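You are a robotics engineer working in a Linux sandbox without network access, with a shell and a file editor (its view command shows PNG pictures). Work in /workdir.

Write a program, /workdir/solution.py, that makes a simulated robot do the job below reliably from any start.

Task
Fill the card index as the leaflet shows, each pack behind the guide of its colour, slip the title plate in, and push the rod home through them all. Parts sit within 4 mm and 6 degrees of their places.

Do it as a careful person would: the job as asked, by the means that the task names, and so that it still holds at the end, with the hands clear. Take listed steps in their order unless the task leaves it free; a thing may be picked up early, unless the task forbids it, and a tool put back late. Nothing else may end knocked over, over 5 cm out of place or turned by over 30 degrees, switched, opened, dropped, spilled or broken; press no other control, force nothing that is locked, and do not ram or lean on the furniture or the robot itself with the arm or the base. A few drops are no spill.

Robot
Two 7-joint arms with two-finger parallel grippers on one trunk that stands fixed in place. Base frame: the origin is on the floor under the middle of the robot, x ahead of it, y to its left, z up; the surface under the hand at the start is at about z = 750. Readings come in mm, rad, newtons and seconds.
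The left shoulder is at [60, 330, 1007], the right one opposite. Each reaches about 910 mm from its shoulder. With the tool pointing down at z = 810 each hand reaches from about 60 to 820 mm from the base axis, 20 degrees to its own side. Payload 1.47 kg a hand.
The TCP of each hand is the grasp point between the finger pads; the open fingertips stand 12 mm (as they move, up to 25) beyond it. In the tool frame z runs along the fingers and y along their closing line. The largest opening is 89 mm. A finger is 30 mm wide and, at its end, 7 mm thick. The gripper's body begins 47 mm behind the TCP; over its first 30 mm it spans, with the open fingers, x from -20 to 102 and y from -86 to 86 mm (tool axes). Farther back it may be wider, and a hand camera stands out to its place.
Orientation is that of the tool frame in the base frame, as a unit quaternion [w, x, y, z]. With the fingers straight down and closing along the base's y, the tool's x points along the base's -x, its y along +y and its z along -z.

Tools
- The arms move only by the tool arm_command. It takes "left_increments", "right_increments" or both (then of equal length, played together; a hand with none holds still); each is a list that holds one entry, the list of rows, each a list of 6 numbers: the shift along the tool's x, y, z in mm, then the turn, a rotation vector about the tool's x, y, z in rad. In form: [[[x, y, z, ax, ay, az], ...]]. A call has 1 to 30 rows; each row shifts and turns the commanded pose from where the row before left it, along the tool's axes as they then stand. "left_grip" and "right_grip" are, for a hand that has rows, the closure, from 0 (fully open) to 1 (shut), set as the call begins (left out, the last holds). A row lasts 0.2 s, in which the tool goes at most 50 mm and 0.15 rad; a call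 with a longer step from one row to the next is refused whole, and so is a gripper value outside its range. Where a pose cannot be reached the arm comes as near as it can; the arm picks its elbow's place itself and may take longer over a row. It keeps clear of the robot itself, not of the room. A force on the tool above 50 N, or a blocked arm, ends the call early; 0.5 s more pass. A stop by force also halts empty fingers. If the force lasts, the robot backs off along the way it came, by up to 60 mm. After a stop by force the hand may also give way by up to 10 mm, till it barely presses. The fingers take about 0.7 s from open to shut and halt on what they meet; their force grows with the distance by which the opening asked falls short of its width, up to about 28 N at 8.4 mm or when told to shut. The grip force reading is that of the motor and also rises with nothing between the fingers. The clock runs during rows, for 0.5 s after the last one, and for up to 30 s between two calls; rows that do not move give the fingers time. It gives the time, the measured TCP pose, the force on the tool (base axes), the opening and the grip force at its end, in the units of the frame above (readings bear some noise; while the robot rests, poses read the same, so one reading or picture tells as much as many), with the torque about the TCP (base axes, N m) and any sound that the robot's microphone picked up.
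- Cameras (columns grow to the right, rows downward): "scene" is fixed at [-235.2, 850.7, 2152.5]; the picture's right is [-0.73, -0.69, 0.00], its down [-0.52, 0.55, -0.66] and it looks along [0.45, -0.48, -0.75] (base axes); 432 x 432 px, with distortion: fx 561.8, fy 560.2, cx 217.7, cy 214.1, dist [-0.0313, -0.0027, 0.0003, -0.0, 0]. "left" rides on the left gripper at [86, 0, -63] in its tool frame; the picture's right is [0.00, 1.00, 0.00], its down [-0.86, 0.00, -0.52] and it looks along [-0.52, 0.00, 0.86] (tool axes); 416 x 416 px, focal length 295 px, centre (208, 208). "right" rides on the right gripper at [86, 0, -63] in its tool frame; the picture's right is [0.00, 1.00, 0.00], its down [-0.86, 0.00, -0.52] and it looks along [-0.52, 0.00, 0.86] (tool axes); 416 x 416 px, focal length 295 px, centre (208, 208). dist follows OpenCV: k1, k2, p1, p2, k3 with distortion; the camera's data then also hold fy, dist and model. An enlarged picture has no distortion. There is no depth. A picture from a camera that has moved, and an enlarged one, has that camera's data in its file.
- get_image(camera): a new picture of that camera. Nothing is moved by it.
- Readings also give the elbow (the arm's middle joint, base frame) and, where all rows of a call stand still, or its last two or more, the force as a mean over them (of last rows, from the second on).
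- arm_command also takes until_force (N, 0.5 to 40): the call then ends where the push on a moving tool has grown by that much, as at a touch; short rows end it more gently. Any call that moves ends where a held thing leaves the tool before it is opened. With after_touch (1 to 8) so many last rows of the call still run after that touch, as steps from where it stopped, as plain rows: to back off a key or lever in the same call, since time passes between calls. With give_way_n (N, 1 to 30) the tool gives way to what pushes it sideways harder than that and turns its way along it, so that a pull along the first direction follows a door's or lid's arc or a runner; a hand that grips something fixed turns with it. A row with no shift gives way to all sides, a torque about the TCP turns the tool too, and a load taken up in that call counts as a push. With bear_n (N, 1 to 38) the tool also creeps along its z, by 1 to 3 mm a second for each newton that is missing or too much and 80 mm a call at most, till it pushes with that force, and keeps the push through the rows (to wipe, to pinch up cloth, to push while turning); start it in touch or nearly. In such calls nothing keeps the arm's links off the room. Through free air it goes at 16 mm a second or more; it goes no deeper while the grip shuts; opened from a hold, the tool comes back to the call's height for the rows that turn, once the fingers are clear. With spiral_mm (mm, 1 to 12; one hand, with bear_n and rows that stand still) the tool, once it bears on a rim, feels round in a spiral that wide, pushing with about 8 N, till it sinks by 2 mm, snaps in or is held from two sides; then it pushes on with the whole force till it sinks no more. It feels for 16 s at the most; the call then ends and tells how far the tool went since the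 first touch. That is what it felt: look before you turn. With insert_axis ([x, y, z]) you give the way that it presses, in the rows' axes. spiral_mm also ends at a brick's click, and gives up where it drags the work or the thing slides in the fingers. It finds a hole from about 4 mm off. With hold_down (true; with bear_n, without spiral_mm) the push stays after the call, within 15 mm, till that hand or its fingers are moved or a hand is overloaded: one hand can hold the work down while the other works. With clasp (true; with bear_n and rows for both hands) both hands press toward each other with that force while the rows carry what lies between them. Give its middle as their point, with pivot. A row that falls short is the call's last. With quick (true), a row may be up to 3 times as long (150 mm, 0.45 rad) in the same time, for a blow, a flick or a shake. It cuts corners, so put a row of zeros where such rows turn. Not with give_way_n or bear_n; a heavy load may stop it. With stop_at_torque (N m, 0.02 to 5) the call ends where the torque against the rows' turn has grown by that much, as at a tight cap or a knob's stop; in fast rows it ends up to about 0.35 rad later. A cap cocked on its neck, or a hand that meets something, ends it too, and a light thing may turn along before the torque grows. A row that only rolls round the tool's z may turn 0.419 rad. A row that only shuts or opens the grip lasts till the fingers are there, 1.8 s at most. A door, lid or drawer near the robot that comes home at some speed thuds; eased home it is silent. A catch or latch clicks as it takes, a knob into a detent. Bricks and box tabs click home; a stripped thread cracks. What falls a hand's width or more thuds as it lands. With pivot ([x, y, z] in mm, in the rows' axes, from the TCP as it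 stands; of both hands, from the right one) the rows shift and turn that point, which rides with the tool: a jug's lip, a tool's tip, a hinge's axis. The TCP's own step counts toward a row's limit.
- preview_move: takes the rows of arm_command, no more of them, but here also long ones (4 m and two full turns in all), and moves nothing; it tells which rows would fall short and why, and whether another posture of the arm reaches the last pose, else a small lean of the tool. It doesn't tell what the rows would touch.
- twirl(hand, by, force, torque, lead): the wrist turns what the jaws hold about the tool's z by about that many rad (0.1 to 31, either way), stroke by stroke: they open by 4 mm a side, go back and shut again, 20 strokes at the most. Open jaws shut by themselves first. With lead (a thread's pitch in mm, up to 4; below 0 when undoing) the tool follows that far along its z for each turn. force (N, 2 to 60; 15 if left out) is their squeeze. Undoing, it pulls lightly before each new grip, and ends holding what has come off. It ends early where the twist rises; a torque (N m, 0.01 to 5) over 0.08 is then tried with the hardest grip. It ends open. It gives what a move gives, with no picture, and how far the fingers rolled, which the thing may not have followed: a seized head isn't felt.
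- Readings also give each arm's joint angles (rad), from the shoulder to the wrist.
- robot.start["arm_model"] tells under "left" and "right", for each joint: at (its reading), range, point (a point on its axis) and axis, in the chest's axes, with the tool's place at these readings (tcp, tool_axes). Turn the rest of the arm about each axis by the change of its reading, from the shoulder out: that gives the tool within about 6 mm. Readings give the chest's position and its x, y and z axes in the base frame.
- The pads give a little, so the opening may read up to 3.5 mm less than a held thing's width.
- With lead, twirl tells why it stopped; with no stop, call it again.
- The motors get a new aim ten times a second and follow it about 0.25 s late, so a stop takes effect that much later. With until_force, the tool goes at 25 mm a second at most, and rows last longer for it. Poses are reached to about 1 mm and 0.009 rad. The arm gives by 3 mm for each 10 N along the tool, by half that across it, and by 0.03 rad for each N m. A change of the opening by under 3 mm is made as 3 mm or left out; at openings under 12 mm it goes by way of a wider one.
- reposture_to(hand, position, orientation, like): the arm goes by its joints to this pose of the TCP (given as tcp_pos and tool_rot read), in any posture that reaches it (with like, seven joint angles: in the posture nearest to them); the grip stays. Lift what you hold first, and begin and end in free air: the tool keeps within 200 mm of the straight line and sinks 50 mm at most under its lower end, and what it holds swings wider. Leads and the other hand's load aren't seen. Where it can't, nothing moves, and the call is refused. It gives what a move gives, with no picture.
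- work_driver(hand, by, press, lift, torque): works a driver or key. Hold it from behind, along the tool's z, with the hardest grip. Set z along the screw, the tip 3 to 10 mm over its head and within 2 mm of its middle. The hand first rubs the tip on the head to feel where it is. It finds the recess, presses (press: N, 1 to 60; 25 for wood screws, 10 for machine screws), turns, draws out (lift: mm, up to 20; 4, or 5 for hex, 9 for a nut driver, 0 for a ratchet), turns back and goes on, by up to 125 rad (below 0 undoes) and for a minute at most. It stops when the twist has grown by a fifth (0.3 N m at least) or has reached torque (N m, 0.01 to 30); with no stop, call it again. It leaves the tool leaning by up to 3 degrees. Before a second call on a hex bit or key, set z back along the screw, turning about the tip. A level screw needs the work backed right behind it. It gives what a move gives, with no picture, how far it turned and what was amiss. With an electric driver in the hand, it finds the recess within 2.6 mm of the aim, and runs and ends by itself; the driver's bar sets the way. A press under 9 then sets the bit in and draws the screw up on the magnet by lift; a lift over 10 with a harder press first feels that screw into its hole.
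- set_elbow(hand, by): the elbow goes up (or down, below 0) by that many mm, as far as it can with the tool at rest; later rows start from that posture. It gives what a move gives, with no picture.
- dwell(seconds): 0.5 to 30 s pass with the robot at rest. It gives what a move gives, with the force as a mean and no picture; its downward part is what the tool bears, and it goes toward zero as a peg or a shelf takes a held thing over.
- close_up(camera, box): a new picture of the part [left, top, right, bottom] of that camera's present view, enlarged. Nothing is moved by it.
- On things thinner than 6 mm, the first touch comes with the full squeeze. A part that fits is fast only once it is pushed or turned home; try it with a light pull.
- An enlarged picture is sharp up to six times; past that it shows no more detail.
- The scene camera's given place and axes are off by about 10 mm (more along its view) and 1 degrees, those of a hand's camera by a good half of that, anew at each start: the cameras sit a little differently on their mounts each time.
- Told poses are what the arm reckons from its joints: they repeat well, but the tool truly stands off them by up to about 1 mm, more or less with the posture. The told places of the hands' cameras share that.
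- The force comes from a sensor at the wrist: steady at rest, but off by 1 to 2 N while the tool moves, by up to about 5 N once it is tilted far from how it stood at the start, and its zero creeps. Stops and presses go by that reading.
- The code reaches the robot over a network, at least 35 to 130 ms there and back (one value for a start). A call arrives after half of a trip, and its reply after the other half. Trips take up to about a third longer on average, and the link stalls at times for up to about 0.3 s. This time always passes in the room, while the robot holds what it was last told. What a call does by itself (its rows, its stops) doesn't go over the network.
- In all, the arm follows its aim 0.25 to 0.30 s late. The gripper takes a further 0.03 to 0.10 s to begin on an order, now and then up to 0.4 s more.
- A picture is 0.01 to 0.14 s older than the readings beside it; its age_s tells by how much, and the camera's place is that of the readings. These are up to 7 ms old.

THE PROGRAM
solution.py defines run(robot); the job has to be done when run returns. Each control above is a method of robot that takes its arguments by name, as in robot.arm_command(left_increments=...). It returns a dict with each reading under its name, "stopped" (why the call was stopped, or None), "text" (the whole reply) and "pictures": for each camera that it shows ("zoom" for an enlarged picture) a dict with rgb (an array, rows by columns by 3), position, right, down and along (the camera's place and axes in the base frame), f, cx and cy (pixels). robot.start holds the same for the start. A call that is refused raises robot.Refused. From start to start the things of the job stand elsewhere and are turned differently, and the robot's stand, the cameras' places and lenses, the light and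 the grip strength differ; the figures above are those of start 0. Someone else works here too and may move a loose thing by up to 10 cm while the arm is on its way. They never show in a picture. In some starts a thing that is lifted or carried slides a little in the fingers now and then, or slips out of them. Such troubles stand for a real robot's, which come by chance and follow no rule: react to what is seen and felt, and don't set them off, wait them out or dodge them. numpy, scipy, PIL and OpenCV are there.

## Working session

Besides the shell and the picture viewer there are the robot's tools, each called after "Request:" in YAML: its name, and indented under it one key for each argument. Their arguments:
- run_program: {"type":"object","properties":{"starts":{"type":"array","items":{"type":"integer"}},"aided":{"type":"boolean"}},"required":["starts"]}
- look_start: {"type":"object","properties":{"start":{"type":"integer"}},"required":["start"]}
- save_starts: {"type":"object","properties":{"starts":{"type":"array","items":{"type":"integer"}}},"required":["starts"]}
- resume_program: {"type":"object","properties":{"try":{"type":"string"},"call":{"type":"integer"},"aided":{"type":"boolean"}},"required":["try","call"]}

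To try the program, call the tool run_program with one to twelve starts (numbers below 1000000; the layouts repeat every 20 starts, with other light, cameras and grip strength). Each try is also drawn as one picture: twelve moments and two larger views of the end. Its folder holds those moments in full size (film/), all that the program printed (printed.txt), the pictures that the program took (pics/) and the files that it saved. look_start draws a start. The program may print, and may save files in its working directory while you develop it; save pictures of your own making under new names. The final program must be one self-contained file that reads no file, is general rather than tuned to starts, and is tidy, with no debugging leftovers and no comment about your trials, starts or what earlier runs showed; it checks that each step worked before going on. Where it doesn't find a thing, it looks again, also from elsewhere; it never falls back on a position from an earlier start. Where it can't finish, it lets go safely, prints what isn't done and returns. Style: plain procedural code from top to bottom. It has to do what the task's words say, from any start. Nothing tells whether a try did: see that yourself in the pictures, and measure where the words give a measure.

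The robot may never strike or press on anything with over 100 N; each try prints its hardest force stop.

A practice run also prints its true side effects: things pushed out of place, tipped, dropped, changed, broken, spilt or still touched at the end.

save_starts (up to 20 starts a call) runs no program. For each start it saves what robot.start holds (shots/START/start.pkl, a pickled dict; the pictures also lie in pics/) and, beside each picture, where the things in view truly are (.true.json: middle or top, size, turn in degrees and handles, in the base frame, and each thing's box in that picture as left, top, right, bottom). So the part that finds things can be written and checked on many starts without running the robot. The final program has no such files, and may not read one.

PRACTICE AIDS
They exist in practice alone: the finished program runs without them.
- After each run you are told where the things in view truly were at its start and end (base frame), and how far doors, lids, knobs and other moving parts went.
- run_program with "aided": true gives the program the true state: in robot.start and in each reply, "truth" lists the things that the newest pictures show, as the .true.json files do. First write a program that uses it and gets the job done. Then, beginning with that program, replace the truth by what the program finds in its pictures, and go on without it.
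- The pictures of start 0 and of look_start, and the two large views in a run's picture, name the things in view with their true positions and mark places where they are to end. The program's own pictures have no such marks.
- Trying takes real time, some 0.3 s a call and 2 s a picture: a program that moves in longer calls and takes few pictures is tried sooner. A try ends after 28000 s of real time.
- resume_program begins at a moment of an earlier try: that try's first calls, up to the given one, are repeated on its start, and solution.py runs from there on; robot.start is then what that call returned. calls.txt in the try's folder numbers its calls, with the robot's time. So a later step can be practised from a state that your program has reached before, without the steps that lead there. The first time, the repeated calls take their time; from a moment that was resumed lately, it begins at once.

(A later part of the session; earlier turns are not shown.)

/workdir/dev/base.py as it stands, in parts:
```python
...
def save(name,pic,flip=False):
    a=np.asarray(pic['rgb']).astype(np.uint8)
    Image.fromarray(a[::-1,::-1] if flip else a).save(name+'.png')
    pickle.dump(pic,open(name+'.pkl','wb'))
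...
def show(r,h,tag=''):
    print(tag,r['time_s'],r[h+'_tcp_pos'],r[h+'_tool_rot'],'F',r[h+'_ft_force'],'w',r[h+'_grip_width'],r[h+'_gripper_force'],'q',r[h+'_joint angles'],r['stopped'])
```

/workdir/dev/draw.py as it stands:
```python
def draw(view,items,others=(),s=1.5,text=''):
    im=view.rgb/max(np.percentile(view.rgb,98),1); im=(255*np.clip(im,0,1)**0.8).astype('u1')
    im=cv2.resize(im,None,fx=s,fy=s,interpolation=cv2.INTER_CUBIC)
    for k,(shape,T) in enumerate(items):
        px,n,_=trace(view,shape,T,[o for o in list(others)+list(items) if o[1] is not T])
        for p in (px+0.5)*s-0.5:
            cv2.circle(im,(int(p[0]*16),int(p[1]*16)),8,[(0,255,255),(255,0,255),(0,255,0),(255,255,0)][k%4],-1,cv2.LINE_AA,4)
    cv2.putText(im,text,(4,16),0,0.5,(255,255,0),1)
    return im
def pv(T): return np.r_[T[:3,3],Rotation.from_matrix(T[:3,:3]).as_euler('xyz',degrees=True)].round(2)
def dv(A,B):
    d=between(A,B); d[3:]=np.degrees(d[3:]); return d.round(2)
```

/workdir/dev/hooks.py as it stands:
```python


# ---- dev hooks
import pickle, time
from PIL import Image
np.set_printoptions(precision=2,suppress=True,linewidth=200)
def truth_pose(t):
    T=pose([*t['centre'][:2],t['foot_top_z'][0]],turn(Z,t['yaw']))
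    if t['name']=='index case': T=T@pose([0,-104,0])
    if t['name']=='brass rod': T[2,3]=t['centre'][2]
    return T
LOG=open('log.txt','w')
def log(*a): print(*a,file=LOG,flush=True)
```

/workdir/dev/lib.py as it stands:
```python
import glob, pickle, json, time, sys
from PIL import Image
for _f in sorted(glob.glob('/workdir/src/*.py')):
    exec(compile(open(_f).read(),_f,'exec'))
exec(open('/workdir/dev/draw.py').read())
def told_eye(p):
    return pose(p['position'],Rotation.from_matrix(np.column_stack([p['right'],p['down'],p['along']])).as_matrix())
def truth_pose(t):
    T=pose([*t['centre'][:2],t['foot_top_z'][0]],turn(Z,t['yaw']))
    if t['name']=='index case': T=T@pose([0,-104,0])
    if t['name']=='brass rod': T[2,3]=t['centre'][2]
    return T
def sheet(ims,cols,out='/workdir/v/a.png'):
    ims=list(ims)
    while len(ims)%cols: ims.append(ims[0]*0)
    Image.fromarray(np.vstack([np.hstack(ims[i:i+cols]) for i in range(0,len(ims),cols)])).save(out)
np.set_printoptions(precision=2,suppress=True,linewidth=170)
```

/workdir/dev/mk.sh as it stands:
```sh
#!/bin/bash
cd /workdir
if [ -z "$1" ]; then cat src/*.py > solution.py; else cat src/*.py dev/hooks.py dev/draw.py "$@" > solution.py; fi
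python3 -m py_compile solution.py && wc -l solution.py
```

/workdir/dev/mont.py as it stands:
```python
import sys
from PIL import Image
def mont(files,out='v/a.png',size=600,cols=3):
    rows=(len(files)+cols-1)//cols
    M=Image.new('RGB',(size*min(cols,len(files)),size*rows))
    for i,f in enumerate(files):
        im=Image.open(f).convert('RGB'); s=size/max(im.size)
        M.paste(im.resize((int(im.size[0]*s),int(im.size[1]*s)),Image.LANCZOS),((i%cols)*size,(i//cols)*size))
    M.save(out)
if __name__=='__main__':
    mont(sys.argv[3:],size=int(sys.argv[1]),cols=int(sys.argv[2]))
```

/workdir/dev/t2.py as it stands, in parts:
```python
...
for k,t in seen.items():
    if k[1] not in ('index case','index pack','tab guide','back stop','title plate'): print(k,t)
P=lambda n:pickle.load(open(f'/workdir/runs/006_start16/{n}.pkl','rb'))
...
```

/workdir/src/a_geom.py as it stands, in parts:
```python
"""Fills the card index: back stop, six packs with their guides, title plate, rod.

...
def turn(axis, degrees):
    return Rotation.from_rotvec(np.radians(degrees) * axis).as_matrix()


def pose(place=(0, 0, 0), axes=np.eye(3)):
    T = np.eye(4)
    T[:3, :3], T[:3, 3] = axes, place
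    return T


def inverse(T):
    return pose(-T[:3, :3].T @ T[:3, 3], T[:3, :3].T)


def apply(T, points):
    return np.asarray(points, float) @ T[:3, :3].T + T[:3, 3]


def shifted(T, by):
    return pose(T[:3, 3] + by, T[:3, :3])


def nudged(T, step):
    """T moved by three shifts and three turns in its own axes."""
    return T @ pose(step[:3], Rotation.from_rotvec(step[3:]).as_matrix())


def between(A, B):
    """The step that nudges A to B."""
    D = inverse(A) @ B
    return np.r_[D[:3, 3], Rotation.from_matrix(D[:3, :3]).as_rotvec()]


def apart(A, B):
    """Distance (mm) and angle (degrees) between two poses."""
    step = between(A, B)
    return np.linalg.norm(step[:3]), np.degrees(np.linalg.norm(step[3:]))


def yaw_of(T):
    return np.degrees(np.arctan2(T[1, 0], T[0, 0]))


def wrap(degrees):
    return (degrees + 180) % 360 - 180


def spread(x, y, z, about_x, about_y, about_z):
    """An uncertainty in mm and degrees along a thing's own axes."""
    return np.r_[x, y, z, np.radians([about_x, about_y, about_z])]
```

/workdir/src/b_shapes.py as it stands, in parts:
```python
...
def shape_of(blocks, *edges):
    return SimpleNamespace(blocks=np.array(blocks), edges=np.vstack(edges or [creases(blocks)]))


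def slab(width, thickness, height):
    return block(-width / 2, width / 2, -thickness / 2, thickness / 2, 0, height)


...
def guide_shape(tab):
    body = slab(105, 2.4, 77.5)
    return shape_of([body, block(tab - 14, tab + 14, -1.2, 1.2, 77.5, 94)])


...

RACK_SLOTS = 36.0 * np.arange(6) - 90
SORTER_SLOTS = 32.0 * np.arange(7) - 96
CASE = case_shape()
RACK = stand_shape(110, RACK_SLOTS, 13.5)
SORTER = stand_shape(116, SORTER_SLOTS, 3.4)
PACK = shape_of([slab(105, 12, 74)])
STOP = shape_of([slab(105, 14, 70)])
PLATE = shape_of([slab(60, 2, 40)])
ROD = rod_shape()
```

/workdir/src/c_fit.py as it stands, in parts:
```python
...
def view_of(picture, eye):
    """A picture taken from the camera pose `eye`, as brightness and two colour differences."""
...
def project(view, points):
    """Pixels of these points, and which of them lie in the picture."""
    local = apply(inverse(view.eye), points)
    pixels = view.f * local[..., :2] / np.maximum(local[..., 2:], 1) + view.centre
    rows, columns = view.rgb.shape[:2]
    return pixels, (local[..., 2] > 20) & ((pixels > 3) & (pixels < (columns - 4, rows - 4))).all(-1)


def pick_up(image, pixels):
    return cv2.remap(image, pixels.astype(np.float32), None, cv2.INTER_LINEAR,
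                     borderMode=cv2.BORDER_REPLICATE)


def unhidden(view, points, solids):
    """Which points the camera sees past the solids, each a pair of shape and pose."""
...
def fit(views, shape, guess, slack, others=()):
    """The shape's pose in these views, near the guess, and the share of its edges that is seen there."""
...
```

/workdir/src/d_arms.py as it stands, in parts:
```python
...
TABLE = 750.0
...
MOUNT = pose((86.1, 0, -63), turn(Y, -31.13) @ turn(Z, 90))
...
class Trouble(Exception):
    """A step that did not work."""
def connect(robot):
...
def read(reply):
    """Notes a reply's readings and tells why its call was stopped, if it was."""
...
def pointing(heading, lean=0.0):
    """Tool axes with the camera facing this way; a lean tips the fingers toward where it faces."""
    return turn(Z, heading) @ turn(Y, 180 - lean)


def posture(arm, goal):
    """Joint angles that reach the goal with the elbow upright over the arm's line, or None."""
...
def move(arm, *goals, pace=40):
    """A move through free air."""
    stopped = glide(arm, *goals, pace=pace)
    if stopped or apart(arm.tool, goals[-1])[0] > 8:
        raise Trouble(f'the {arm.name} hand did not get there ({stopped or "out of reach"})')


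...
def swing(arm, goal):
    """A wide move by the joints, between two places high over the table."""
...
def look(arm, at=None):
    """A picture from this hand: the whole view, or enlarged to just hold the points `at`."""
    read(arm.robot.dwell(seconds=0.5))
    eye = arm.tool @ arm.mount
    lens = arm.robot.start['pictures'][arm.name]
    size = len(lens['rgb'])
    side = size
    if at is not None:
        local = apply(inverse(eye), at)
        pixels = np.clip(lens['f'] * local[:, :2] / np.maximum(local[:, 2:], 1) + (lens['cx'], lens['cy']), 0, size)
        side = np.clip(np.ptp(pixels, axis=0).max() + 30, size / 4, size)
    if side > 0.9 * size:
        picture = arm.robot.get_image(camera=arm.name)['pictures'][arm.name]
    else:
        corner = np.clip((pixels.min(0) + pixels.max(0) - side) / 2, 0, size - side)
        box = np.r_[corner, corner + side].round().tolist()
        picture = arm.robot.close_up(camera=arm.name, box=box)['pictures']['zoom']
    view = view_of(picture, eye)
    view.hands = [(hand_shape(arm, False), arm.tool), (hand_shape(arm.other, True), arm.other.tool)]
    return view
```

```bash
cd /workdir && cat >> src/c_fit.py <<'E'


# ---------------------------------------------------------------- finding shapes anywhere on the table

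CELL = 3.0
GRID = np.dstack(np.meshgrid(np.arange(60, 1080, CELL), np.arange(-750, 750, CELL), indexing='ij'))


def edge_map(views, height):
    """Edges as they would lie in a level plane at this height, each as its doubled angle."""
    total, count = np.zeros(GRID.shape[:2], np.complex64), np.zeros(GRID.shape[:2], np.float32)
    for view in views:
        pixels, seen = project(view, np.dstack([GRID, np.full(GRID.shape[:2], height)]))
        flat = pick_up(cv2.GaussianBlur(view.tones, (0, 0), 0.6 * view.f / 300), pixels)
        slope = cv2.Sobel(flat, -1, 0, 1) + 1j * cv2.Sobel(flat, -1, 1, 0)
        edges = (slope ** 2).sum(2)
        total += seen * edges / (abs(edges) + 0.3 ** 2)
        count += seen
    return total / np.maximum(count, 1.5)


def sweep(views, shape, height, yaws, wanted):
    """The likeliest poses of an upright shape with its origin at this height, by its level edges."""
    sky = SimpleNamespace(eye=pose((0, 0, 5000), turn(X, 180)), f=1.0, centre=50, rgb=np.zeros((100, 100)), hands=[])
    edges = shape.edges[(shape.edges[:, 5] == 0) & (shape.edges[:, 2] >= shape.edges[:, 2].max() * 0.25)]
    edges = edges[unhidden(sky, edges[:, :3] + 0.3 * Z, [(shape, np.eye(4))])]
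    edges = edges[np.random.default_rng(0).permutation(len(edges))[:140]]
    margin = int(np.linalg.norm(edges[:, :2], axis=1).max() / CELL) + 2
    maps = {z: np.pad(edge_map(views, height + z), margin) for z in set(edges[:, 2])}
    rows, columns = GRID.shape[:2]
    scores = np.zeros((len(yaws), rows, columns), np.float32)
    for score, yaw in zip(scores, yaws):
        cells = np.rint(edges[:, :3] @ turn(Z, yaw).T / CELL).astype(int) + margin
        for (i, j, _), edge in zip(cells, edges):
            normal = np.exp(-2j * (np.arctan2(edge[4], edge[3]) + np.radians(yaw + 90)))
            score += (maps[edge[2]][i:i + rows, j:j + columns] * np.complex64(normal)).real
    poses = []
    for _ in range(wanted):
        k, i, j = np.unravel_index(scores.argmax(), scores.shape)
        poses.append(pose((*GRID[i, j], height), turn(Z, yaws[k])))
        scores[abs(wrap(yaws - yaws[k])) < 15, max(i - 4, 0):i + 5, max(j - 4, 0):j + 5] = 0
    return poses
E
python3 - <<'E'
import re
p='/workdir/src/b_shapes.py'; s=open(p).read()
s=s.replace('''RACK_SLOTS = 36.0''','''def joined(*members):
    """One shape from several, each given with its pose in the whole."""
    blocks = [np.sort(apply(T, shape.blocks), axis=1) for shape, T in members]
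    edges = [np.c_[apply(T, shape.edges[:, :3]), shape.edges[:, 3:6] @ T[:3, :3].T, shape.edges[:, 6]]
             for shape, T in members]
    return shape_of(np.vstack(blocks), *edges)


RACK_SLOTS = 36.0''')
open(p,'w').write(s)
E
cat > dev/t7.py <<'E'
exec(open('/workdir/dev/lib.py').read())
ims=[]
FULL_RACK=joined((RACK,np.eye(4)),*[(PACK,pose((0,y,8))) for y in RACK_SLOTS])
CARD=shape_of([slab(105,2.4,77.5)])
FULL_SORTER=joined((SORTER,np.eye(4)),*[(CARD,pose((0,y,8))) for y in SORTER_SLOTS[:6]])
for r in sys.argv[1:]:
    D=pickle.load(open(r+'/data.pkl','rb'))
    V=[view_of(d['pic'],d['tool']@MOUNT) for d in D]
    print([(t['name'],t['centre'],t['yaw']) for d in D[1::2] for t in d['truth'] if t['name'] in('index case','back stop','brass rod')])
    items=[]
    for name,shape,h,yaws,vs in (('case',CASE,750,np.arange(0,360,3.),V[:2]),('rack',FULL_RACK,750,np.arange(-90,90,3.),V[2:]),('sorter',FULL_SORTER,750,np.arange(0,360,3.),V[:2]),('stop',STOP,750,np.arange(-90,90,4.),V[2:]),('rod',ROD,770,np.arange(0,360,2.),V[:2])):
        t0=time.time(); P=sweep(vs,shape,h,yaws,4); t1=time.time()-t0; best=[]
        for p in P:
            T,q=fit(vs,shape,p,spread(4,4,4,.4,.4,2)); best.append((q,T))
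            print(name,pv(p),pv(T),round(q,2),round(t1,1))
        items.append((shape,max(best,key=lambda b:b[0])[1]))
    ims+=[draw(v,items,s=1.1) for v in V]
sheet(ims,4)
E
python3 dev/t7.py runs/012_start20 runs/012_start21
```

```text
[('index case', [610.0, 67.0, 794.0], 104.0), ('back stop', [662.0, 247.0, 785.0], -39.0), ('brass rod', [752.0, -264.0, 770.0], -21.0), ('index case', [610.0, 67.0, 794.0], 104.0), ('back stop', [662.0, 247.0, 785.0], -39.0), ('brass rod', [752.0, -264.0, 770.0], -21.0)]
case [ 570. -360.  750.    0.    0.   15.] [ 572.95 -362.21  752.48    0.04    0.01   18.01] 0.3 3.0
case [ 513. -168.  750.    0.    0. -162.] [ 509.   -165.9   750.86   -0.63   -0.03 -161.85] 0.32 3.0
case [ 570. -327.  750.    0.    0.   18.] [ 570.47 -327.17  746.2    -0.81   -0.07   18.19] 0.24 3.0
case [ 534. -219.  750.    0.    0. -165.] [ 531.64 -209.83  744.99    0.2    -0.18 -165.04] 0.21 3.0
rack [492. 285. 750.   0.   0.  -3.] [490.91 285.31 746.2    0.31  -0.13  -1.98] 0.72 1.3
rack [489. 249. 750.   0.   0.  -3.] [489.6  249.48 746.07   0.48  -0.05  -1.98] 0.59 1.3
rack [492. 321. 750.   0.   0.  -3.] [492.15 321.43 746.38   0.36  -0.13  -1.97] 0.62 1.3
rack [489. 213. 750.   0.   0.  -3.] [488.21 213.6  745.62   0.57   0.06  -2.  ] 0.51 1.3
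sorter [ 543. -255.  750.    0.    0.   18.] [ 543.41 -255.15  743.6     0.38    0.17   18.26] 0.62 2.6
sorter [ 543. -255.  750.    0.    0. -162.] [ 543.38 -255.07  743.9    -0.38   -0.08 -161.74] 0.56 2.6
sorter [ 552. -282.  750.    0.    0. -165.] [ 553.43 -285.61  743.29   -0.34   -0.16 -161.76] 0.54 2.6
sorter [ 561. -312.  750.    0.    0. -162.] [ 563.28 -315.97  743.19   -0.34   -0.26 -161.82] 0.49 2.6
stop [489. 267. 750.   0.   0.  -2.] [492.08 266.73 758.22   0.04  -0.03  -1.75] 0.71 0.6
stop [489. 231. 750.   0.   0.  -2.] [489.75 230.82 758.05   0.27   0.01  -1.97] 0.56 0.6
stop [663. 249. 750.   0.   0. -38.] [663.17 251.69 746.65   0.6   -0.03 -39.29] 0.71 0.6
stop [489. 195. 750.   0.   0.  -2.] [491.62 199.41 738.14   0.25  -0.15  -2.07] 0.62 0.6
rod [ 666. -318.  770.    0.    0.  -72.] [ 665.74 -317.21  770.62   -0.02   -0.    -72.98] 0.3 0.3
rod [ 483. -378.  770.    0.    0.  108.] [ 481.73 -374.11  770.07   -0.03   -0.    106.6 ] 0.23 0.3
rod [ 513. -363.  770.    0.    0.  104.] [ 513.45 -364.79  770.44   -0.01    0.    107.28] 0.31 0.3
rod [ 696. -315.  770.    0.    0.  -76.] [ 695.37 -312.49  763.69    0.05    0.    -76.86] 0.18 0.3
[('index case', [645.0, -36.0, 794.0], -167.0), ('back stop', [698.0, 215.0, 785.0], -30.0), ('brass rod', [705.0, -320.0, 770.0], 18.0), ('index case', [645.0, -36.0, 794.0], -167.0), ('back stop', [698.0, 215.0, 785.0], -30.0), ('brass rod', [705.0, -320.0, 770.0], 18.0)]
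case [ 621.   66.  750.    0.    0. -168.] [ 619.3    66.44  747.31    0.42    0.2  -167.36] 0.7 2.8
case [ 495. -231.  750.    0.    0.  171.] [ 500.23 -229.35  752.41    0.33    0.11  170.09] 0.32 2.8
case [ 606.   63.  750.    0.    0. -165.] [ 619.15   66.39  747.41    0.41    0.11 -167.3 ] 0.7 2.8
case [ 663. -135.  750.    0.    0.   12.] [ 665.13 -136.55  749.17    0.47   -0.1    13.18] 0.46 2.8
rack [555. 246. 750.   0.   0.   3.] [554.95 251.58 758.22  -0.13   0.31   1.93] 0.75 1.3
rack [555. 285. 750.   0.   0.   3.] [553.76 287.69 757.89  -0.04   0.27   1.96] 0.6 1.3
rack [555. 267. 750.   0.   0.   3.] [554.32 263.74 758.46  -0.22   0.1    1.83] 0.44 1.3
rack [555. 219. 750.   0.   0.  -3.] [556.14 215.79 758.45   0.02   0.29   1.89] 0.59 1.3
sorter [ 483. -318.  750.    0.    0.   -9.] [ 482.34 -319.48  749.13    0.07    0.46   -9.73] 0.68 2.5
sorter [ 486. -318.  750.    0.    0.  171.] [ 482.28 -319.31  749.08   -0.19   -0.53  170.25] 0.62 2.5
sorter [ 489. -288.  750.    0.    0.  171.] [ 487.79 -287.87  749.2    -0.11   -0.39  170.3 ] 0.51 2.5
sorter [ 477. -351.  750.    0.    0.  171.] [ 476.91 -350.72  749.13   -0.27   -0.51  170.31] 0.6 2.5
stop [552. 279. 750.   0.   0.   2.] [549.83 277.54 750.83  -0.34   0.15   1.87] 0.67 0.6
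stop [552. 315. 750.   0.   0.   2.] [550.74 302.02 750.07  -0.24  -0.16   2.05] 0.6 0.6
stop [555. 189. 750.   0.   0.   2.] [553.   202.29 751.66   0.1    0.11   2.2 ] 0.6 0.6
stop [549. 354. 750.   0.   0.   2.] [550.77 354.67 745.73  -0.93   0.12   1.85] 0.61 0.6
rod [ 384. -114.  770.    0.    0.   -2.] [ 381.61 -113.92  770.6     0.      0.     -2.06] 0.36 0.3
rod [ 381. -330.  770.    0.    0.  180.] [ 383.83 -330.    768.67   -0.01    0.   -179.51] 0.35 0.3
rod [ 378. -306.  770.    0.    0.  178.] [ 379.48 -306.05  769.56   -0.02    0.    179.71] 0.34 0.3
rod [ 381. -138.  770.    0.    0.    0.] [ 379.73 -138.    770.31   -0.     -0.     -0.06] 0.37 0.3
```

View /workdir/v/a.png

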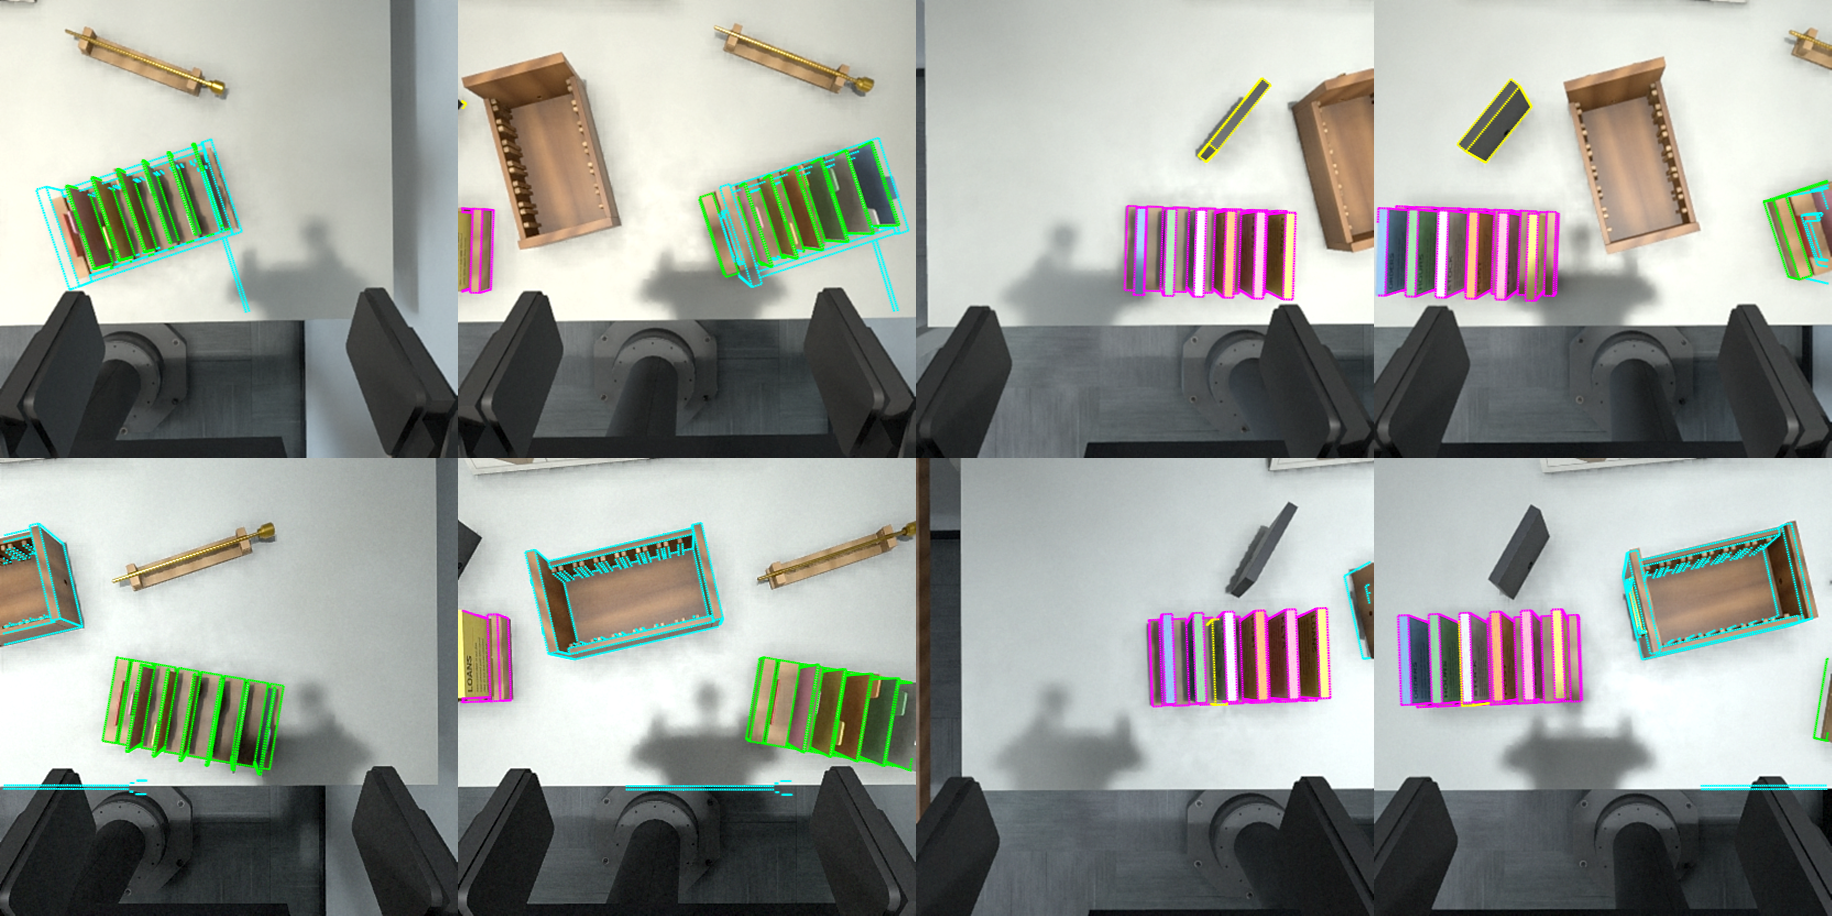

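```bash
cd /workdir && cat > src/e_things.py <<'E'


# ---------------------------------------------------------------- the things of the job

FINGERTIP = 24.0
LEAFLET_ORDER = ('orange', 'green', 'pink', 'blue', 'yellow', 'grey')  # from the back to the front
TABS = (37.5, 22.5, 7.5, -7.5, -22.5, -37.5)


def thing(name, shape, paint, **more):
    """`local` is its pose on its `base`: a stand, the case, an arm, or None for the room."""
    return SimpleNamespace(name=name, shape=shape, paint=paint, base=None, local=None, **more)


def card(name, shape, paint, seat, grip_x, lowest, lean=0):
    """A part that is held by its faces at the top; `lowest` is how far down the fingertips may go in the case."""
    low, high = shape.blocks[:, 0].min(0), shape.blocks[:, 1].max(0)
    tips = pose((grip_x, 0, high[2] - 11), pointing(180, lean))
    return thing(name, shape, paint, seat=pose(seat), grip=tips @ pose(-FINGERTIP * Z),
                 thickness=high[1] - low[1], lowest=lowest)


case = thing('case', CASE, 'wood')
rack = thing('rack', RACK, 'wood')
sorter = thing('sorter', SORTER, 'wood')
rod = thing('rod', ROD, 'brass')
stop = card('back stop', STOP, 'black', (0, 194, 8), 0, 65, lean=-18)
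plate = card('title plate', PLATE, 'red', (0, -1.65, 49), 0, 89.5)
packs, guides = [], []
for number, (colour, tab) in enumerate(zip(LEAFLET_ORDER, TABS)):
    behind = TABS[number - 1]
    aside = behind - np.sign(behind) * min(abs(behind), 34) if abs(behind) > 34 else behind - np.sign(behind) * 34
    packs.append(card(colour + ' pack', PACK, colour, (0, 173.6 - 28 * number, 8),
                      aside if abs(behind) < 34 else 0, 88 if number else 80))
    guides.append(card(colour + ' guide', guide_shape(tab), colour, (0, 159.6 - 28 * number, 8), tab, 89.5))
CARDS = [stop, *[part for pair in zip(packs, guides) for part in pair], plate]
THINGS = [case, rack, sorter, rod, *CARDS]


def where(item):
    if item.base is None:
        return item.local
    return (item.base.tool if hasattr(item.base, 'tool') else where(item.base)) @ item.local


def put(item, T, base=None):
    item.base, item.local = base, np.eye(4)
    item.local = T if base is None else inverse(where(item)) @ T


def scenery(*but):
    """Everything else that has been found, as solids that may hide an edge."""
    return [(item.shape, where(item)) for item in THINGS
            if item.local is not None and not any(item is other for other in but)]


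def corners(item):
    low, high = item.shape.blocks[:, 0].min(0), item.shape.blocks[:, 1].max(0)
    return apply(where(item), [np.where(pick, high, low) for pick in np.ndindex(2, 2, 2)])


def upright(T, about=(0, 0, 0)):
    """The pose stood upright about one of its points."""
    axes = turn(Z, yaw_of(T))
    return pose(apply(T, about) - axes @ about, axes)
E
cat > src/f_survey.py <<'E'


# ---------------------------------------------------------------- looking over the table

STANDING = spread(3, 3, 0.7, 0.15, 0.15, 1.2)


def rest(arm):
    """Takes the hand high over its own side of the table."""
    swing(arm, pose((380, 330 * arm.side, 1100), pointing(180, -20)))


def aimed(arm, target, axes, distance):
    """The tool pose from which this hand's camera looks at the target."""
    return pose(target - apply(pose(axes=axes) @ arm.mount, distance * Z), axes)


def overview():
    views = []
    for arm in (RIGHT, LEFT):
        for y in (370, 110):
            move(arm, pose((490, y * arm.side, 1180), pointing(180, -35)))
            views.append(look(arm))
        move(arm, pose((380, 330 * arm.side, 1100), pointing(180, -20)))
    return views


def calibrate(arm):
    """Finds how the camera really sits on the hand, from views of the case all round."""
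    middle = pose((0, 107, 40))
    target = (case.local @ middle)[:3, 3]
    tools, sightings = [], []
    for heading in (-105, -35, 35, 105):
        axes = turn(Y, -20) @ pointing(180 - 30 * arm.side + heading)
        goal = aimed(arm, target, axes, 310)
        if posture(arm, goal) is None:
            continue
        (move if tools else swing)(arm, goal)
        view = look(arm)
        T, share = fit([view], CASE, case.local, spread(7, 7, 7, 1, 1, 2))
        if share > 0.5:
            tools.append(arm.tool)
            sightings.append(inverse(view.eye) @ T @ middle)
    rest(arm)
    if len(tools) < 3:
        raise Trouble(f'the {arm.name} camera could not be checked against the case')

    def misfit(x):
        T = nudged(case.local, (x[6], x[7], 0, 0, 0, x[8])) @ middle
        return np.ravel([between(T, tool @ nudged(MOUNT, x[:6]) @ seen) / spread(0.3, 0.3, 0.4, 0.2, 0.2, 0.1)
                         for tool, seen in zip(tools, sightings)])

    x = least_squares(misfit, np.zeros(9), loss='soft_l1', x_scale='jac').x
    arm.mount = nudged(MOUNT, x[:6])
    case.local = nudged(case.local, (x[6], x[7], 0, 0, 0, x[8]))


def track(item, views):
    """Refits a thing that stands on the table, and looks for it anew if it has been moved."""
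    others = scenery(item)
    T, share = fit(views, item.shape, item.local, STANDING, others)
    if share < 0.45:
        T = find(item, views)
    item.local = T
E
cat > src/g_case.py <<'E'


# ---------------------------------------------------------------- turning the case to face the robot

def outline(item):
    """Points along the edge of a thing's footprint."""
    a, b, d, c = corners(item)[::2, :2]
    return np.vstack([np.linspace(p, q, 24) for p, q in ((a, b), (b, c), (c, d), (d, a))])


def clearance(places, points, half_width, y0, y1):
    """For each (x, y, yaw) of the case: the gap between the points and a rectangle in its frame."""
    offsets = (points @ (1, 1j) - (places[:, :2] @ (1, 1j))[:, None]) * np.exp(-1j * np.radians(places[:, 2:]))
    dx, dy = abs(offsets.real) - half_width, abs(offsets.imag - (y0 + y1) / 2) - (y1 - y0) / 2
    return (np.hypot(np.maximum(dx, 0), np.maximum(dy, 0)) + np.minimum(np.maximum(dx, dy), 0)).min(1)


def work_place():
    """A pose for the case between the stands, with room in front for the rod."""
    stands = np.vstack([outline(rack), outline(sorter)])
    everything = np.vstack([stands, outline(stop), outline(rod)])
    nearest = max(min(rack.local[0, 3], sorter.local[0, 3]) - 95, 380)
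    places = np.array([(x, y, yaw) for x in nearest + np.arange(0, 51, 10)
                       for y in np.arange(-160, 161, 8) for yaw in np.arange(-110, -69, 5)], float)
    room = np.minimum(clearance(places, everything, 62, -6, 214), clearance(places, stands, 25, -260, 0))
    merit = np.minimum(room, 45) - 0.3 * abs(places[:, 2] + 90) - 0.05 * abs(places[:, 1]) - 0.02 * places[:, 0]
    x, y, yaw = places[merit.argmax()]
    return pose((x, y, TABLE), turn(Z, yaw))


def case_route(start, goal, sweep_angle, rise):
    """Poses of the case: up, across, round its middle, and down."""
    middle = np.array([0, 104, 0])
    a, b = apply(start, middle), apply(goal, middle)
    count = int(abs(sweep_angle) / 30) + 2
    stages = [(a, 0), (a + rise * Z, 0), *[(b + rise * Z, angle) for angle in np.linspace(0, sweep_angle, count)],
              (b + 8 * Z, sweep_angle)]
    return [pose(place, turn(Z, yaw_of(start) + angle)) @ pose(-middle) for place, angle in stages]


def case_grip(goal):
    """The arm, its hold on a side wall, and the route, that turn the case most easily."""
    start, options = upright(case.local), []
    short = wrap(yaw_of(goal) - yaw_of(start))
    for arm, wall, heading, lean, angle in ((a, w, h, l, s) for a in (LEFT, RIGHT) for w in (54.5, -54.5)
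                                            for h in (90, 270) for l in (0, -15) for s in (short, short - 360 * np.sign(short))):
        grip = pose((wall, 103.6, 54), pointing(heading, lean))
        tool = start @ grip
        reach = np.hypot(tool[0, 3] - 60, tool[1, 3] - 330 * arm.side)
        options.append((reach + tool[0, 3] + 2 * abs(angle) + 5 * abs(lean), arm, grip, angle))
    for _, arm, grip, angle in sorted(options, key=lambda option: option[0]):
        route = case_route(start, goal, angle, 120)
        postures = [posture(arm, T @ grip) for T in route]
        if all(joints is not None for joints in postures) and abs(np.diff(postures, axis=0)).max() < 1.5:
            return arm, grip, angle
    raise Trouble('the case is out of reach')


def turn_case():
    goal = work_place()
    arm, grip, angle = case_grip(goal)
    swing(arm, shifted(case.local @ grip, 200 * Z))
    set_jaws(arm, 36)
    for rise in (130, 60):
        move(arm, shifted(upright(case.local) @ grip, rise * Z))
        track(case, [look(arm)])
    settle(arm, shifted(upright(case.local) @ grip, 32 * Z))
    if glide(arm, upright(case.local) @ grip, pace=4, until_force=5):
        raise Trouble('the fingers met something at the case')
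    set_jaws(arm, 0)
    route = case_route(upright(case.local), goal, angle, 120)
    move(arm, *[T @ grip for T in route[1:]], pace=20)
    glide(arm, goal @ grip, pace=2, until_force=7)
    set_jaws(arm, 36)
    move(arm, shifted(arm.tool, 150 * Z))
    case.local = goal
    track(case, [look(arm)])
    rest(arm)
E
cat > src/h_cards.py <<'E'


# ---------------------------------------------------------------- filing the cards

def arm_for(part):
    return LEFT if where(part)[1, 3] > case.local[1, 3] else RIGHT


def fetch(part):
    """Takes a standing part by its faces and lifts it clear."""
    arm, T = arm_for(part), where(part)
    pinch = apply(part.grip, FINGERTIP * Z)
    swing(arm, shifted(T @ part.grip, 140 * Z))
    set_jaws(arm, part.thickness + 14)
    for rise in (80, 24):
        move(arm, shifted(upright(T, pinch) @ part.grip, rise * Z))
        view = look(arm)
        T, share = fit([view], part.shape, T, spread(2, 2, 0.5, 0.5, 0.2, 1), scenery(part))
        if share < 0.4:
            raise Trouble(f'the {part.name} is not where it stood')
    goal = upright(T, pinch) @ part.grip
    settle(arm, shifted(goal, 14 * Z), FINGERTIP * Z)
    if glide(arm, goal, pace=3, until_force=4):
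        raise Trouble(f'the fingers met something at the {part.name}')
    settle(arm, goal, FINGERTIP * Z)
    set_jaws(arm, 0)
    part.base, part.local = arm, inverse(part.grip)
    move(arm, shifted(goal, 25 * Z), pace=8)
    move(arm, shifted(goal, (870 - T[2, 3]) * Z), pace=25)
    return arm


def watch(arm, target):
    """Brings the free hand's camera before the case, to see this point of it face on."""
    axes = pointing(yaw_of(case.local) + 90, 21)
    goal = aimed(arm, apply(case.local, target), axes, 330)
    swing(arm, shifted(goal, (0, 220 * arm.side, 40)))
    move(arm, goal)


def withdraw(arm):
    move(arm, pose((arm.tool[0, 3], 280 * arm.side, 1060), arm.tool[:3, :3]))


def inspect(arm, part, slack):
    """Measures the case and the held part with both cameras."""
    own, other = look(arm), look(arm.other, np.vstack([corners(case), corners(part)]))
    track(case, [own])
    T, share = fit([other], CASE, case.local, spread(2, 2, 1.5, 0.3, 0.3, 0.4), scenery(case))
    other.eye = case.local @ inverse(T) @ other.eye
    T, share = fit([own, other], part.shape, where(part), slack, scenery(part))
    if share < 0.4:
        raise Trouble(f'the {part.name} is not in the fingers')
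    put(part, T, arm)


def over_seat(part, rise):
    """The tool pose that holds the part this far over its place."""
    return shifted(upright(case.local) @ part.seat, rise * Z) @ inverse(part.local)


def file_card(part):
    arm = fetch(part)
    floor = part.seat[2, 3]
    mouth = (78 if part is plate else 62 if part is stop else 54) - floor
    move(arm, over_seat(part, 120 - floor), pace=30)
    watch(arm.other, apply(part.seat, (0, 0, 90 - floor)))
    inspect(arm, part, spread(4, 1, 4, 0.5, 3, 0.5))
    move(arm, over_seat(part, 106 - floor), over_seat(part, mouth + 3), pace=15)
    settle(arm, over_seat(part, mouth + 3), part.local[:3, 3])
    inspect(arm, part, spread(1.5, 0.7, 1.5, 0.3, 1, 0.3))
    settle(arm, over_seat(part, mouth + 1), part.local[:3, 3])
    tips = apply(inverse(case.local) @ over_seat(part, 0), FINGERTIP * Z)[2]
    release = max(part.lowest - tips, 0.7)
    stopped = glide(arm, over_seat(part, max(mouth - 12, release)), pace=2, until_force=5)
    stopped = stopped or glide(arm, over_seat(part, release), pace=4, until_force=7)
    if stopped:
        raise Trouble(f'the {part.name} did not go in')
    set_jaws(arm, part.thickness + 9)
    part.base, part.local = case, part.seat
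    move(arm, shifted(arm.tool, 30 * Z), pace=15)
    move(arm, shifted(arm.tool, 60 * Z))
    view = look(arm.other, np.vstack([corners(case), corners(part)]))
    C, share = fit([view], CASE, case.local, spread(2, 2, 1.5, 0.3, 0.3, 0.4), scenery(case))
    view.eye = case.local @ inverse(C) @ view.eye
    T, share = fit([view], part.shape, where(part), spread(1, 0.3, 5, 0.3, 2, 0.2), scenery(part))
    withdraw(arm.other)
    move(arm, shifted(arm.tool, 50 * Z))
    withdraw(arm)
E
python3 - <<'E'
p='/workdir/src/d_arms.py'; s=open(p).read()
s=s.replace("    view = view_of(picture, eye)\n","    view = view_of(picture, eye)\n    view.arm, view.tool = arm, arm.tool\n")
open(p,'w').write(s)
E
cat > dev/trace.py <<'E'
_fit=fit; COUNT=[0]; DRAW=True
def name_of(shape):
    n=[t.name for t in THINGS if t.shape is shape]
    return (n[0] if len(n)==1 else 'pack') if n else 'group'
def fit(views,shape,guess,slack,others=()):
    T,q=_fit(views,shape,guess,slack,others); COUNT[0]+=1
    log(f'  fit {COUNT[0]:03d} {name_of(shape)}',''.join(v.arm.name[0] for v in views),round(q,2),'d',dv(guess,T),'at',pv(T))
    if DRAW: Image.fromarray(np.hstack([draw(v,[(shape,T)],others,text=f'{COUNT[0]} {q:.2f}') for v in views])).save(f'f{COUNT[0]:03d}.jpg',quality=88)
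    return T,q
_read=read; LAST=[None]
def read(reply):
    s=_read(reply); LAST[0]=reply
    if s: log('  STOP',reply['time_s'],s,'|',reply['text'][-300:].replace('\n',' '))
    if 'sound' in reply and reply['sound']: log('  SOUND',reply['time_s'],reply['sound'])
    return s
_glide=glide
def glide(arm,*goals,**o):
    s=_glide(arm,*goals,**o)
    if 'until_force' in o or s: log('  glide',LAST[0]['time_s'],arm.name,o,'miss',dv(goals[-1],arm.tool),'F',arm.force,'w',arm.opening,s)
    return s
_jaws=set_jaws
def set_jaws(arm,opening):
    _jaws(arm,opening); log('  jaws',LAST[0]['time_s'],arm.name,opening,arm.opening,LAST[0][arm.name+'_gripper_force'],'F',arm.force)
_settle=settle
def settle(arm,goal,tip=(0,0,0)):
    t=LAST[0]['time_s']; _settle(arm,goal,tip); log('  settle',arm.name,round(LAST[0]['time_s']-t,1),(apply(arm.tool,tip)-apply(goal,tip)).round(2),round(apart(arm.tool,goal)[1],2),'F',arm.force,'w',arm.opening,'j3',arm.joints[2])
_look=look; VIEWS=[]
def look(arm,at=None):
    v=_look(arm,at); VIEWS.append(v); return v
def slim(v): return dict(rgb=v.rgb.astype('u1'),f=v.f,cx=v.centre[0]+.5,cy=v.centre[1]+.5,eye=v.eye,tool=v.tool,hand=v.arm.name,hands=[(s.blocks,T) for s,T in v.hands])
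E
cat > dev/proto.py <<'E'
def truths():
    out={}
    for cam in ('left','right','scene'):
        for t in LEFT.robot.get_image(camera=cam)['truth']: out[t['name'],tuple(t['centre'])]=t
    return list(out.values())
def find(item,views):
    t=[t for t in truths() if item.name in t['name']][0]; log('  MOVED',item.name,pv(item.local),pv(truth_pose(t)))
    return fit(views,item.shape,truth_pose(t),STANDING,scenery(item))[0]
def run(robot):
    connect(robot)
    for arm in (RIGHT,LEFT): rest(arm)
    views=overview(); TR=truths()
    def named(n): return sorted([truth_pose(t) for t in TR if t['name']==n],key=lambda T:T[1,3])
    case.local=named('index case')[0]; stop.local=named('back stop')[0]; rod.local=named('brass rod')[0]
    P=named('index pack'); G=named('tab guide'); assert len(P)==6 and len(G)==6
    rack.local=P[2]@pose((0,18,-8)); sorter.local=G[3]@pose((0,0,-8))
    for c,y in zip('yellow pink orange grey green blue'.split(),RACK_SLOTS):
        p=packs[LEAFLET_ORDER.index(c)]; p.base,p.local=rack,pose((0,y,8))
    for c,y in zip('blue grey green orange yellow pink'.split(),SORTER_SLOTS):
        p=guides[LEAFLET_ORDER.index(c)]; p.base,p.local=sorter,pose((0,y,8))
    plate.base,plate.local=sorter,pose((0,96,8))
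    for arm in (RIGHT,LEFT): calibrate(arm); log('mount',dv(MOUNT,arm.mount),pv(case.local))
    pickle.dump(dict(views=[slim(v) for v in views],mounts={a.name:a.mount for a in (LEFT,RIGHT)},truth=TR,poses={t.name:where(t) for t in THINGS}),open('overview.pkl','wb'))
    try:
        log('== case'); turn_case()
        for part in CARDS:
            log('==',part.name,LAST[0]['time_s']); file_card(part)
    except Trouble as e:
        print('TROUBLE',e); log('TROUBLE',e)
    pickle.dump([slim(v) for v in VIEWS],open('views.pkl','wb'))
E
dev/mk.sh dev/trace.py dev/proto.py
```

```text
859 solution.py
```

Request:
run_program:
  starts: [22]
  aided: true

```text
start 22: the program ran to its end; ended at 150 s after 112 calls; force stops 0; side effects: index stop is still touched; picture: runs/013_start22/film.png
truly, at the start (base frame, mm): index case middle [568.0, 66.0, 794.0], turned 117.0 degrees; index pack middle [473.0, 331.0, 795.0], turned -26.0 degrees; tab guide middle [477.0, -264.0, 805.0], turned 10.0 degrees; index pack middle [424.0, 234.0, 795.0], turned -26.0 degrees; tab guide middle [461.0, -169.0, 805.0], turned 10.0 degrees; index pack middle [505.0, 395.0, 795.0], turned -26.0 degrees; tab guide middle [482.0, -295.0, 805.0], turned 10.0 degrees; index pack middle [440.0, 266.0, 795.0], turned -26.0 degrees; tab guide middle [456.0, -137.0, 805.0], turned 10.0 degrees; index pack middle [489.0, 363.0, 795.0], turned -26.0 degrees; tab guide middle [472.0, -232.0, 805.0], turned 10.0 degrees; index pack middle [457.0, 299.0, 795.0], turned -26.0 degrees; tab guide middle [466.0, -201.0, 805.0], turned 10.0 degrees; back stop middle [663.0, 343.0, 785.0], turned -29.0 degrees; title plate middle [450.0, -106.0, 778.0], turned 10.0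 degrees; brass rod middle [750.0, -167.0, 770.0], turned 3.0 degrees
truly, at the end (base frame, mm): index case middle [483.0, 32.0, 794.0], turned -90.0 degrees; index pack middle [473.0, 331.0, 795.0], turned -26.0 degrees; index pack middle [424.0, 234.0, 795.0], turned -26.0 degrees; tab guide middle [461.0, -169.0, 805.0], turned 10.0 degrees; index pack middle [505.0, 395.0, 795.0], turned -26.0 degrees; index pack middle [440.0, 266.0, 795.0], turned -26.0 degrees; tab guide middle [456.0, -137.0, 805.0], turned 10.0 degrees; index pack middle [489.0, 363.0, 795.0], turned -26.0 degrees; tab guide middle [472.0, -232.0, 805.0], turned 10.0 degrees; index pack middle [457.0, 299.0, 795.0], turned -26.0 degrees; tab guide middle [466.0, -201.0, 805.0], turned 10.0 degrees; back stop middle [575.0, 32.0, 845.0], turned -90.0 degrees; title plate middle [450.0, -106.0, 778.0], turned 10.0 degrees; brass rod middle [750.0, -167.0, 770.0], turned 3.0 degrees; guide sorter middle [466.0, -201.0, 763.0], turned 10.0 degrees; rod rest middle [749.0, -161.0, 761.0], turned 3.0 degrees
TROUBLE the back stop did not go in
```

```bash
cd /workdir/runs/013_start22 && cut -c1-420 log.txt; python3 ../../dev/mont.py 2>/dev/null; ls *.jpg | tail -8
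```

```text
  fit 001 case r 0.67 d [ 2.98 -3.56  3.18 -0.44  0.04 -0.09] at [662.49 117.48 753.18  -0.44   0.04 116.91]
  fit 002 case r 0.74 d [ 4.53  1.05  0.55 -0.27 -0.56  0.02] at [657.67 116.78 750.55  -0.27  -0.56 117.02]
  fit 003 case r 0.78 d [-0.76  3.58 -0.29  0.21  0.09 -0.19] at [657.82 110.91 749.71   0.21   0.09 116.81]
  fit 004 case r 0.73 d [-5.03 -0.35  2.    0.04  0.47 -0.31] at [663.26 108.9  752.     0.04   0.47 116.69]
mount [ 0.55 -3.01 -0.58  0.2   0.29  0.24] [661.94 113.37 750.     0.     0.   116.78]
  fit 005 case l 0.73 d [ 2.79 -5.81 -9.09 -0.3   0.42  0.56] at [665.87 118.47 740.91  -0.3    0.43 117.34]
  fit 006 case l 0.71 d [  4.9    0.17 -10.67  -0.14  -0.28   0.91] at [659.58 117.66 739.33  -0.14  -0.28 117.69]
  fit 007 case l 0.77 d [ -0.87   2.12 -10.56  -0.1   -0.2    0.62] at [660.44 111.64 739.44  -0.1   -0.2  117.41]
  fit 008 case l 0.82 d [ -5.04  -0.4  -10.99   0.62   0.27   0.53] at [664.56 109.04 739.01   0.62   0.27 117.31]
mount [ -2.09   3.79 -11.12   0.35  -0.04   0.67] [660.84 113.2  750.     0.     0.   116.82]
== case
  jaws 66.0 left 36 36.9 0.1 F [-0.1  0.1  0.1]
  fit 009 case l 0.63 d [-0.39  0.89  0.38  0.22  0.11 -0.06] at [660.22 112.45 750.38   0.22   0.11 116.76]
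  fit 010 case l 0.63 d [ 0.63  0.6   0.78 -0.02 -0.08 -0.15] at [659.4  112.74 751.16   0.2    0.02 116.61]
  settle left 5.5 [0.24 0.23 0.44] 0.27 F [0.  0.3 0.1] w 36.9 j3 0.033
  glide 78.9 left {'pace': 4, 'until_force': 5} miss [ 0.62  0.24  0.56 -0.06 -0.25  0.37] F [-0.2 -0.1  0.1] w 36.9 None
  jaws 80.3 left 0 13.7 28.0 F [0.2 0.  0.6]
  glide 93.1 left {'pace': 2, 'until_force': 7} miss [ 1.    0.3  -1.4   0.23 -0.23 -0.23] F [ 0.7 -0.4 -1.2] w 13.7 None
  jaws 94.3 left 36 35.9 0.1 F [-0.1 -0.3  0. ]
  fit 011 case l 0.61 d [-0.35 -0.6   1.15  0.04  0.1   0.03] at [379.4   32.35 751.15   0.04   0.1  -89.97]
== back stop 99.4
  jaws 102.6 left 28.0 28.3 0.1 F [-0.5  0.   0.6]
  fit 012 back stop l 0.84 d [-0.18 -0.62  0.12  0.05  0.03 -0.23] at [662.54 342.54 750.12   0.05   0.03 -29.23]
  fit 013 back stop l 0.82 d [-0.82 -0.26  0.02  0.02  0.   -0.08] at [661.7  342.71 750.13   0.07   0.03 -29.31]
  settle left 4.2 [-0.    0.19 -0.07] 0.23 F [-0.5 -0.1  0.5] w 27.9 j3 0.028
  glide 113.2 left {'pace': 3, 'until_force': 4} miss [ 0.15 -0.25  0.11  0.3   0.01  0.08] F [-0.1  0.   0.8] w 27.9 None
  settle left 5.1 [-0.14 -0.2   0.01] 0.33 F [-0.4 -0.2  0.4] w 27.9 j3 0.035
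  jaws 119.7 left 0 14.1 27.7 F [-0.4 -0.2  0.6]
  fit 014 case l 0.66 d [-0.66 -0.53 -0.69 -0.04 -0.01 -0.31] at [378.87  33.01 750.46   0.     0.09 -90.28]
  fit 015 case r 0.67 d [-0.03 -0.95  1.92 -0.48 -0.26  0.14] at [377.93  33.04 752.37  -0.48  -0.17 -90.14]
  fit 016 back stop lr 0.57 d [ 1.21 -0.59  0.97  0.27  0.23  0.03] at [573.03  30.91 872.53   0.39   0.33 -89.7 ]
  settle left 5.0 [-0.41 -0.83 -0.96] 0.14 F [-0.9 -0.7  0.1] w 14.1 j3 0.323
  fit 017 case l 0.67 d [-0.56 -0.1  -0.34  0.03  0.01 -0.06] at [378.78  33.57 750.12   0.04   0.1  -90.34]
  fit 018 case r 0.65 d [ 0.53 -1.02  2.55 -0.6  -0.29  0.21] at [377.75  33.04 752.66  -0.56  -0.19 -90.13]
  fit 019 back stop lr 0.55 d [ 0.18  0.22  1.26  0.2  -0.3   0.  ] at [572.68  31.16 815.86   0.12  -0.38 -90.35]
  settle left 5.4 [-0.1   0.88  0.42] 0.69 F [-1.  -0.9  0.1] w 14.1 j3 0.316
  STOP 150.2 stopped in row 4 (left hand): the force on the tool changed by as much as was asked; the commanded pose now lies on the row's line, as far along as the tool got |  about the tool's z of: [2.443, -4.538] chest position: [-0.2, 0.1, 1007.0] chest axes: [[1.0, 0.0, 0.0], [0.0, 1.0, 0.0], [0.0, 0.0, 1.0]] stopped in row 4 (left hand): the force on the tool changed by as much as was asked; the commanded pose 
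  glide 150.2 left {'pace': 2, 'until_force': 5} miss [  3.78  -0.85 -11.28  -0.21  -0.12  -0.  ] F [-0.9 -0.5  0.5] w 14.1 stopped in row 4 (left hand): the force on the tool changed by as much as was asked; the commanded pose now lies on the row's line, as far along as the tool got
TROUBLE the back stop did not go in
f012.jpg
f013.jpg
f014.jpg
f015.jpg
f016.jpg
f017.jpg
f018.jpg
f019.jpg
```

```bash
cd /workdir/runs/013_start22 && python3 -c "
from PIL import Image
ims=[Image.open(f'f0{n}.jpg') for n in (13,17,18,19)]
M=Image.new('RGB',(1872,1248))
M.paste(ims[0],(0,0));M.paste(ims[1],(624,0));M.paste(ims[2],(1248,0));M.paste(ims[3],(0,624));M.paste(Image.open(sorted(__import__('glob').glob('film/*'))[-1]).resize((624,624)),(1248,624));M.save('/workdir/v/a.png')"; tail -22 calls.txt | cut -c1-260
```

```text
91 129.6 s reposture_to
92 131.8 s arm_command
93 132.8 s dwell
94 132.9 s get_image
95 134.0 s dwell
96 134.0 s close_up
97 136.2 s arm_command
98 137.2 s arm_command
99 138.2 s arm_command
100 139.2 s arm_command
101 140.2 s arm_command
102 141.2 s arm_command
103 142.3 s dwell
104 142.3 s get_image
105 143.4 s dwell
106 143.5 s close_up
107 144.8 s arm_command
108 145.8 s arm_command
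109 146.8 s arm_command
110 147.8 s arm_command
111 148.8 s arm_command
112 150.2 s arm_command
```

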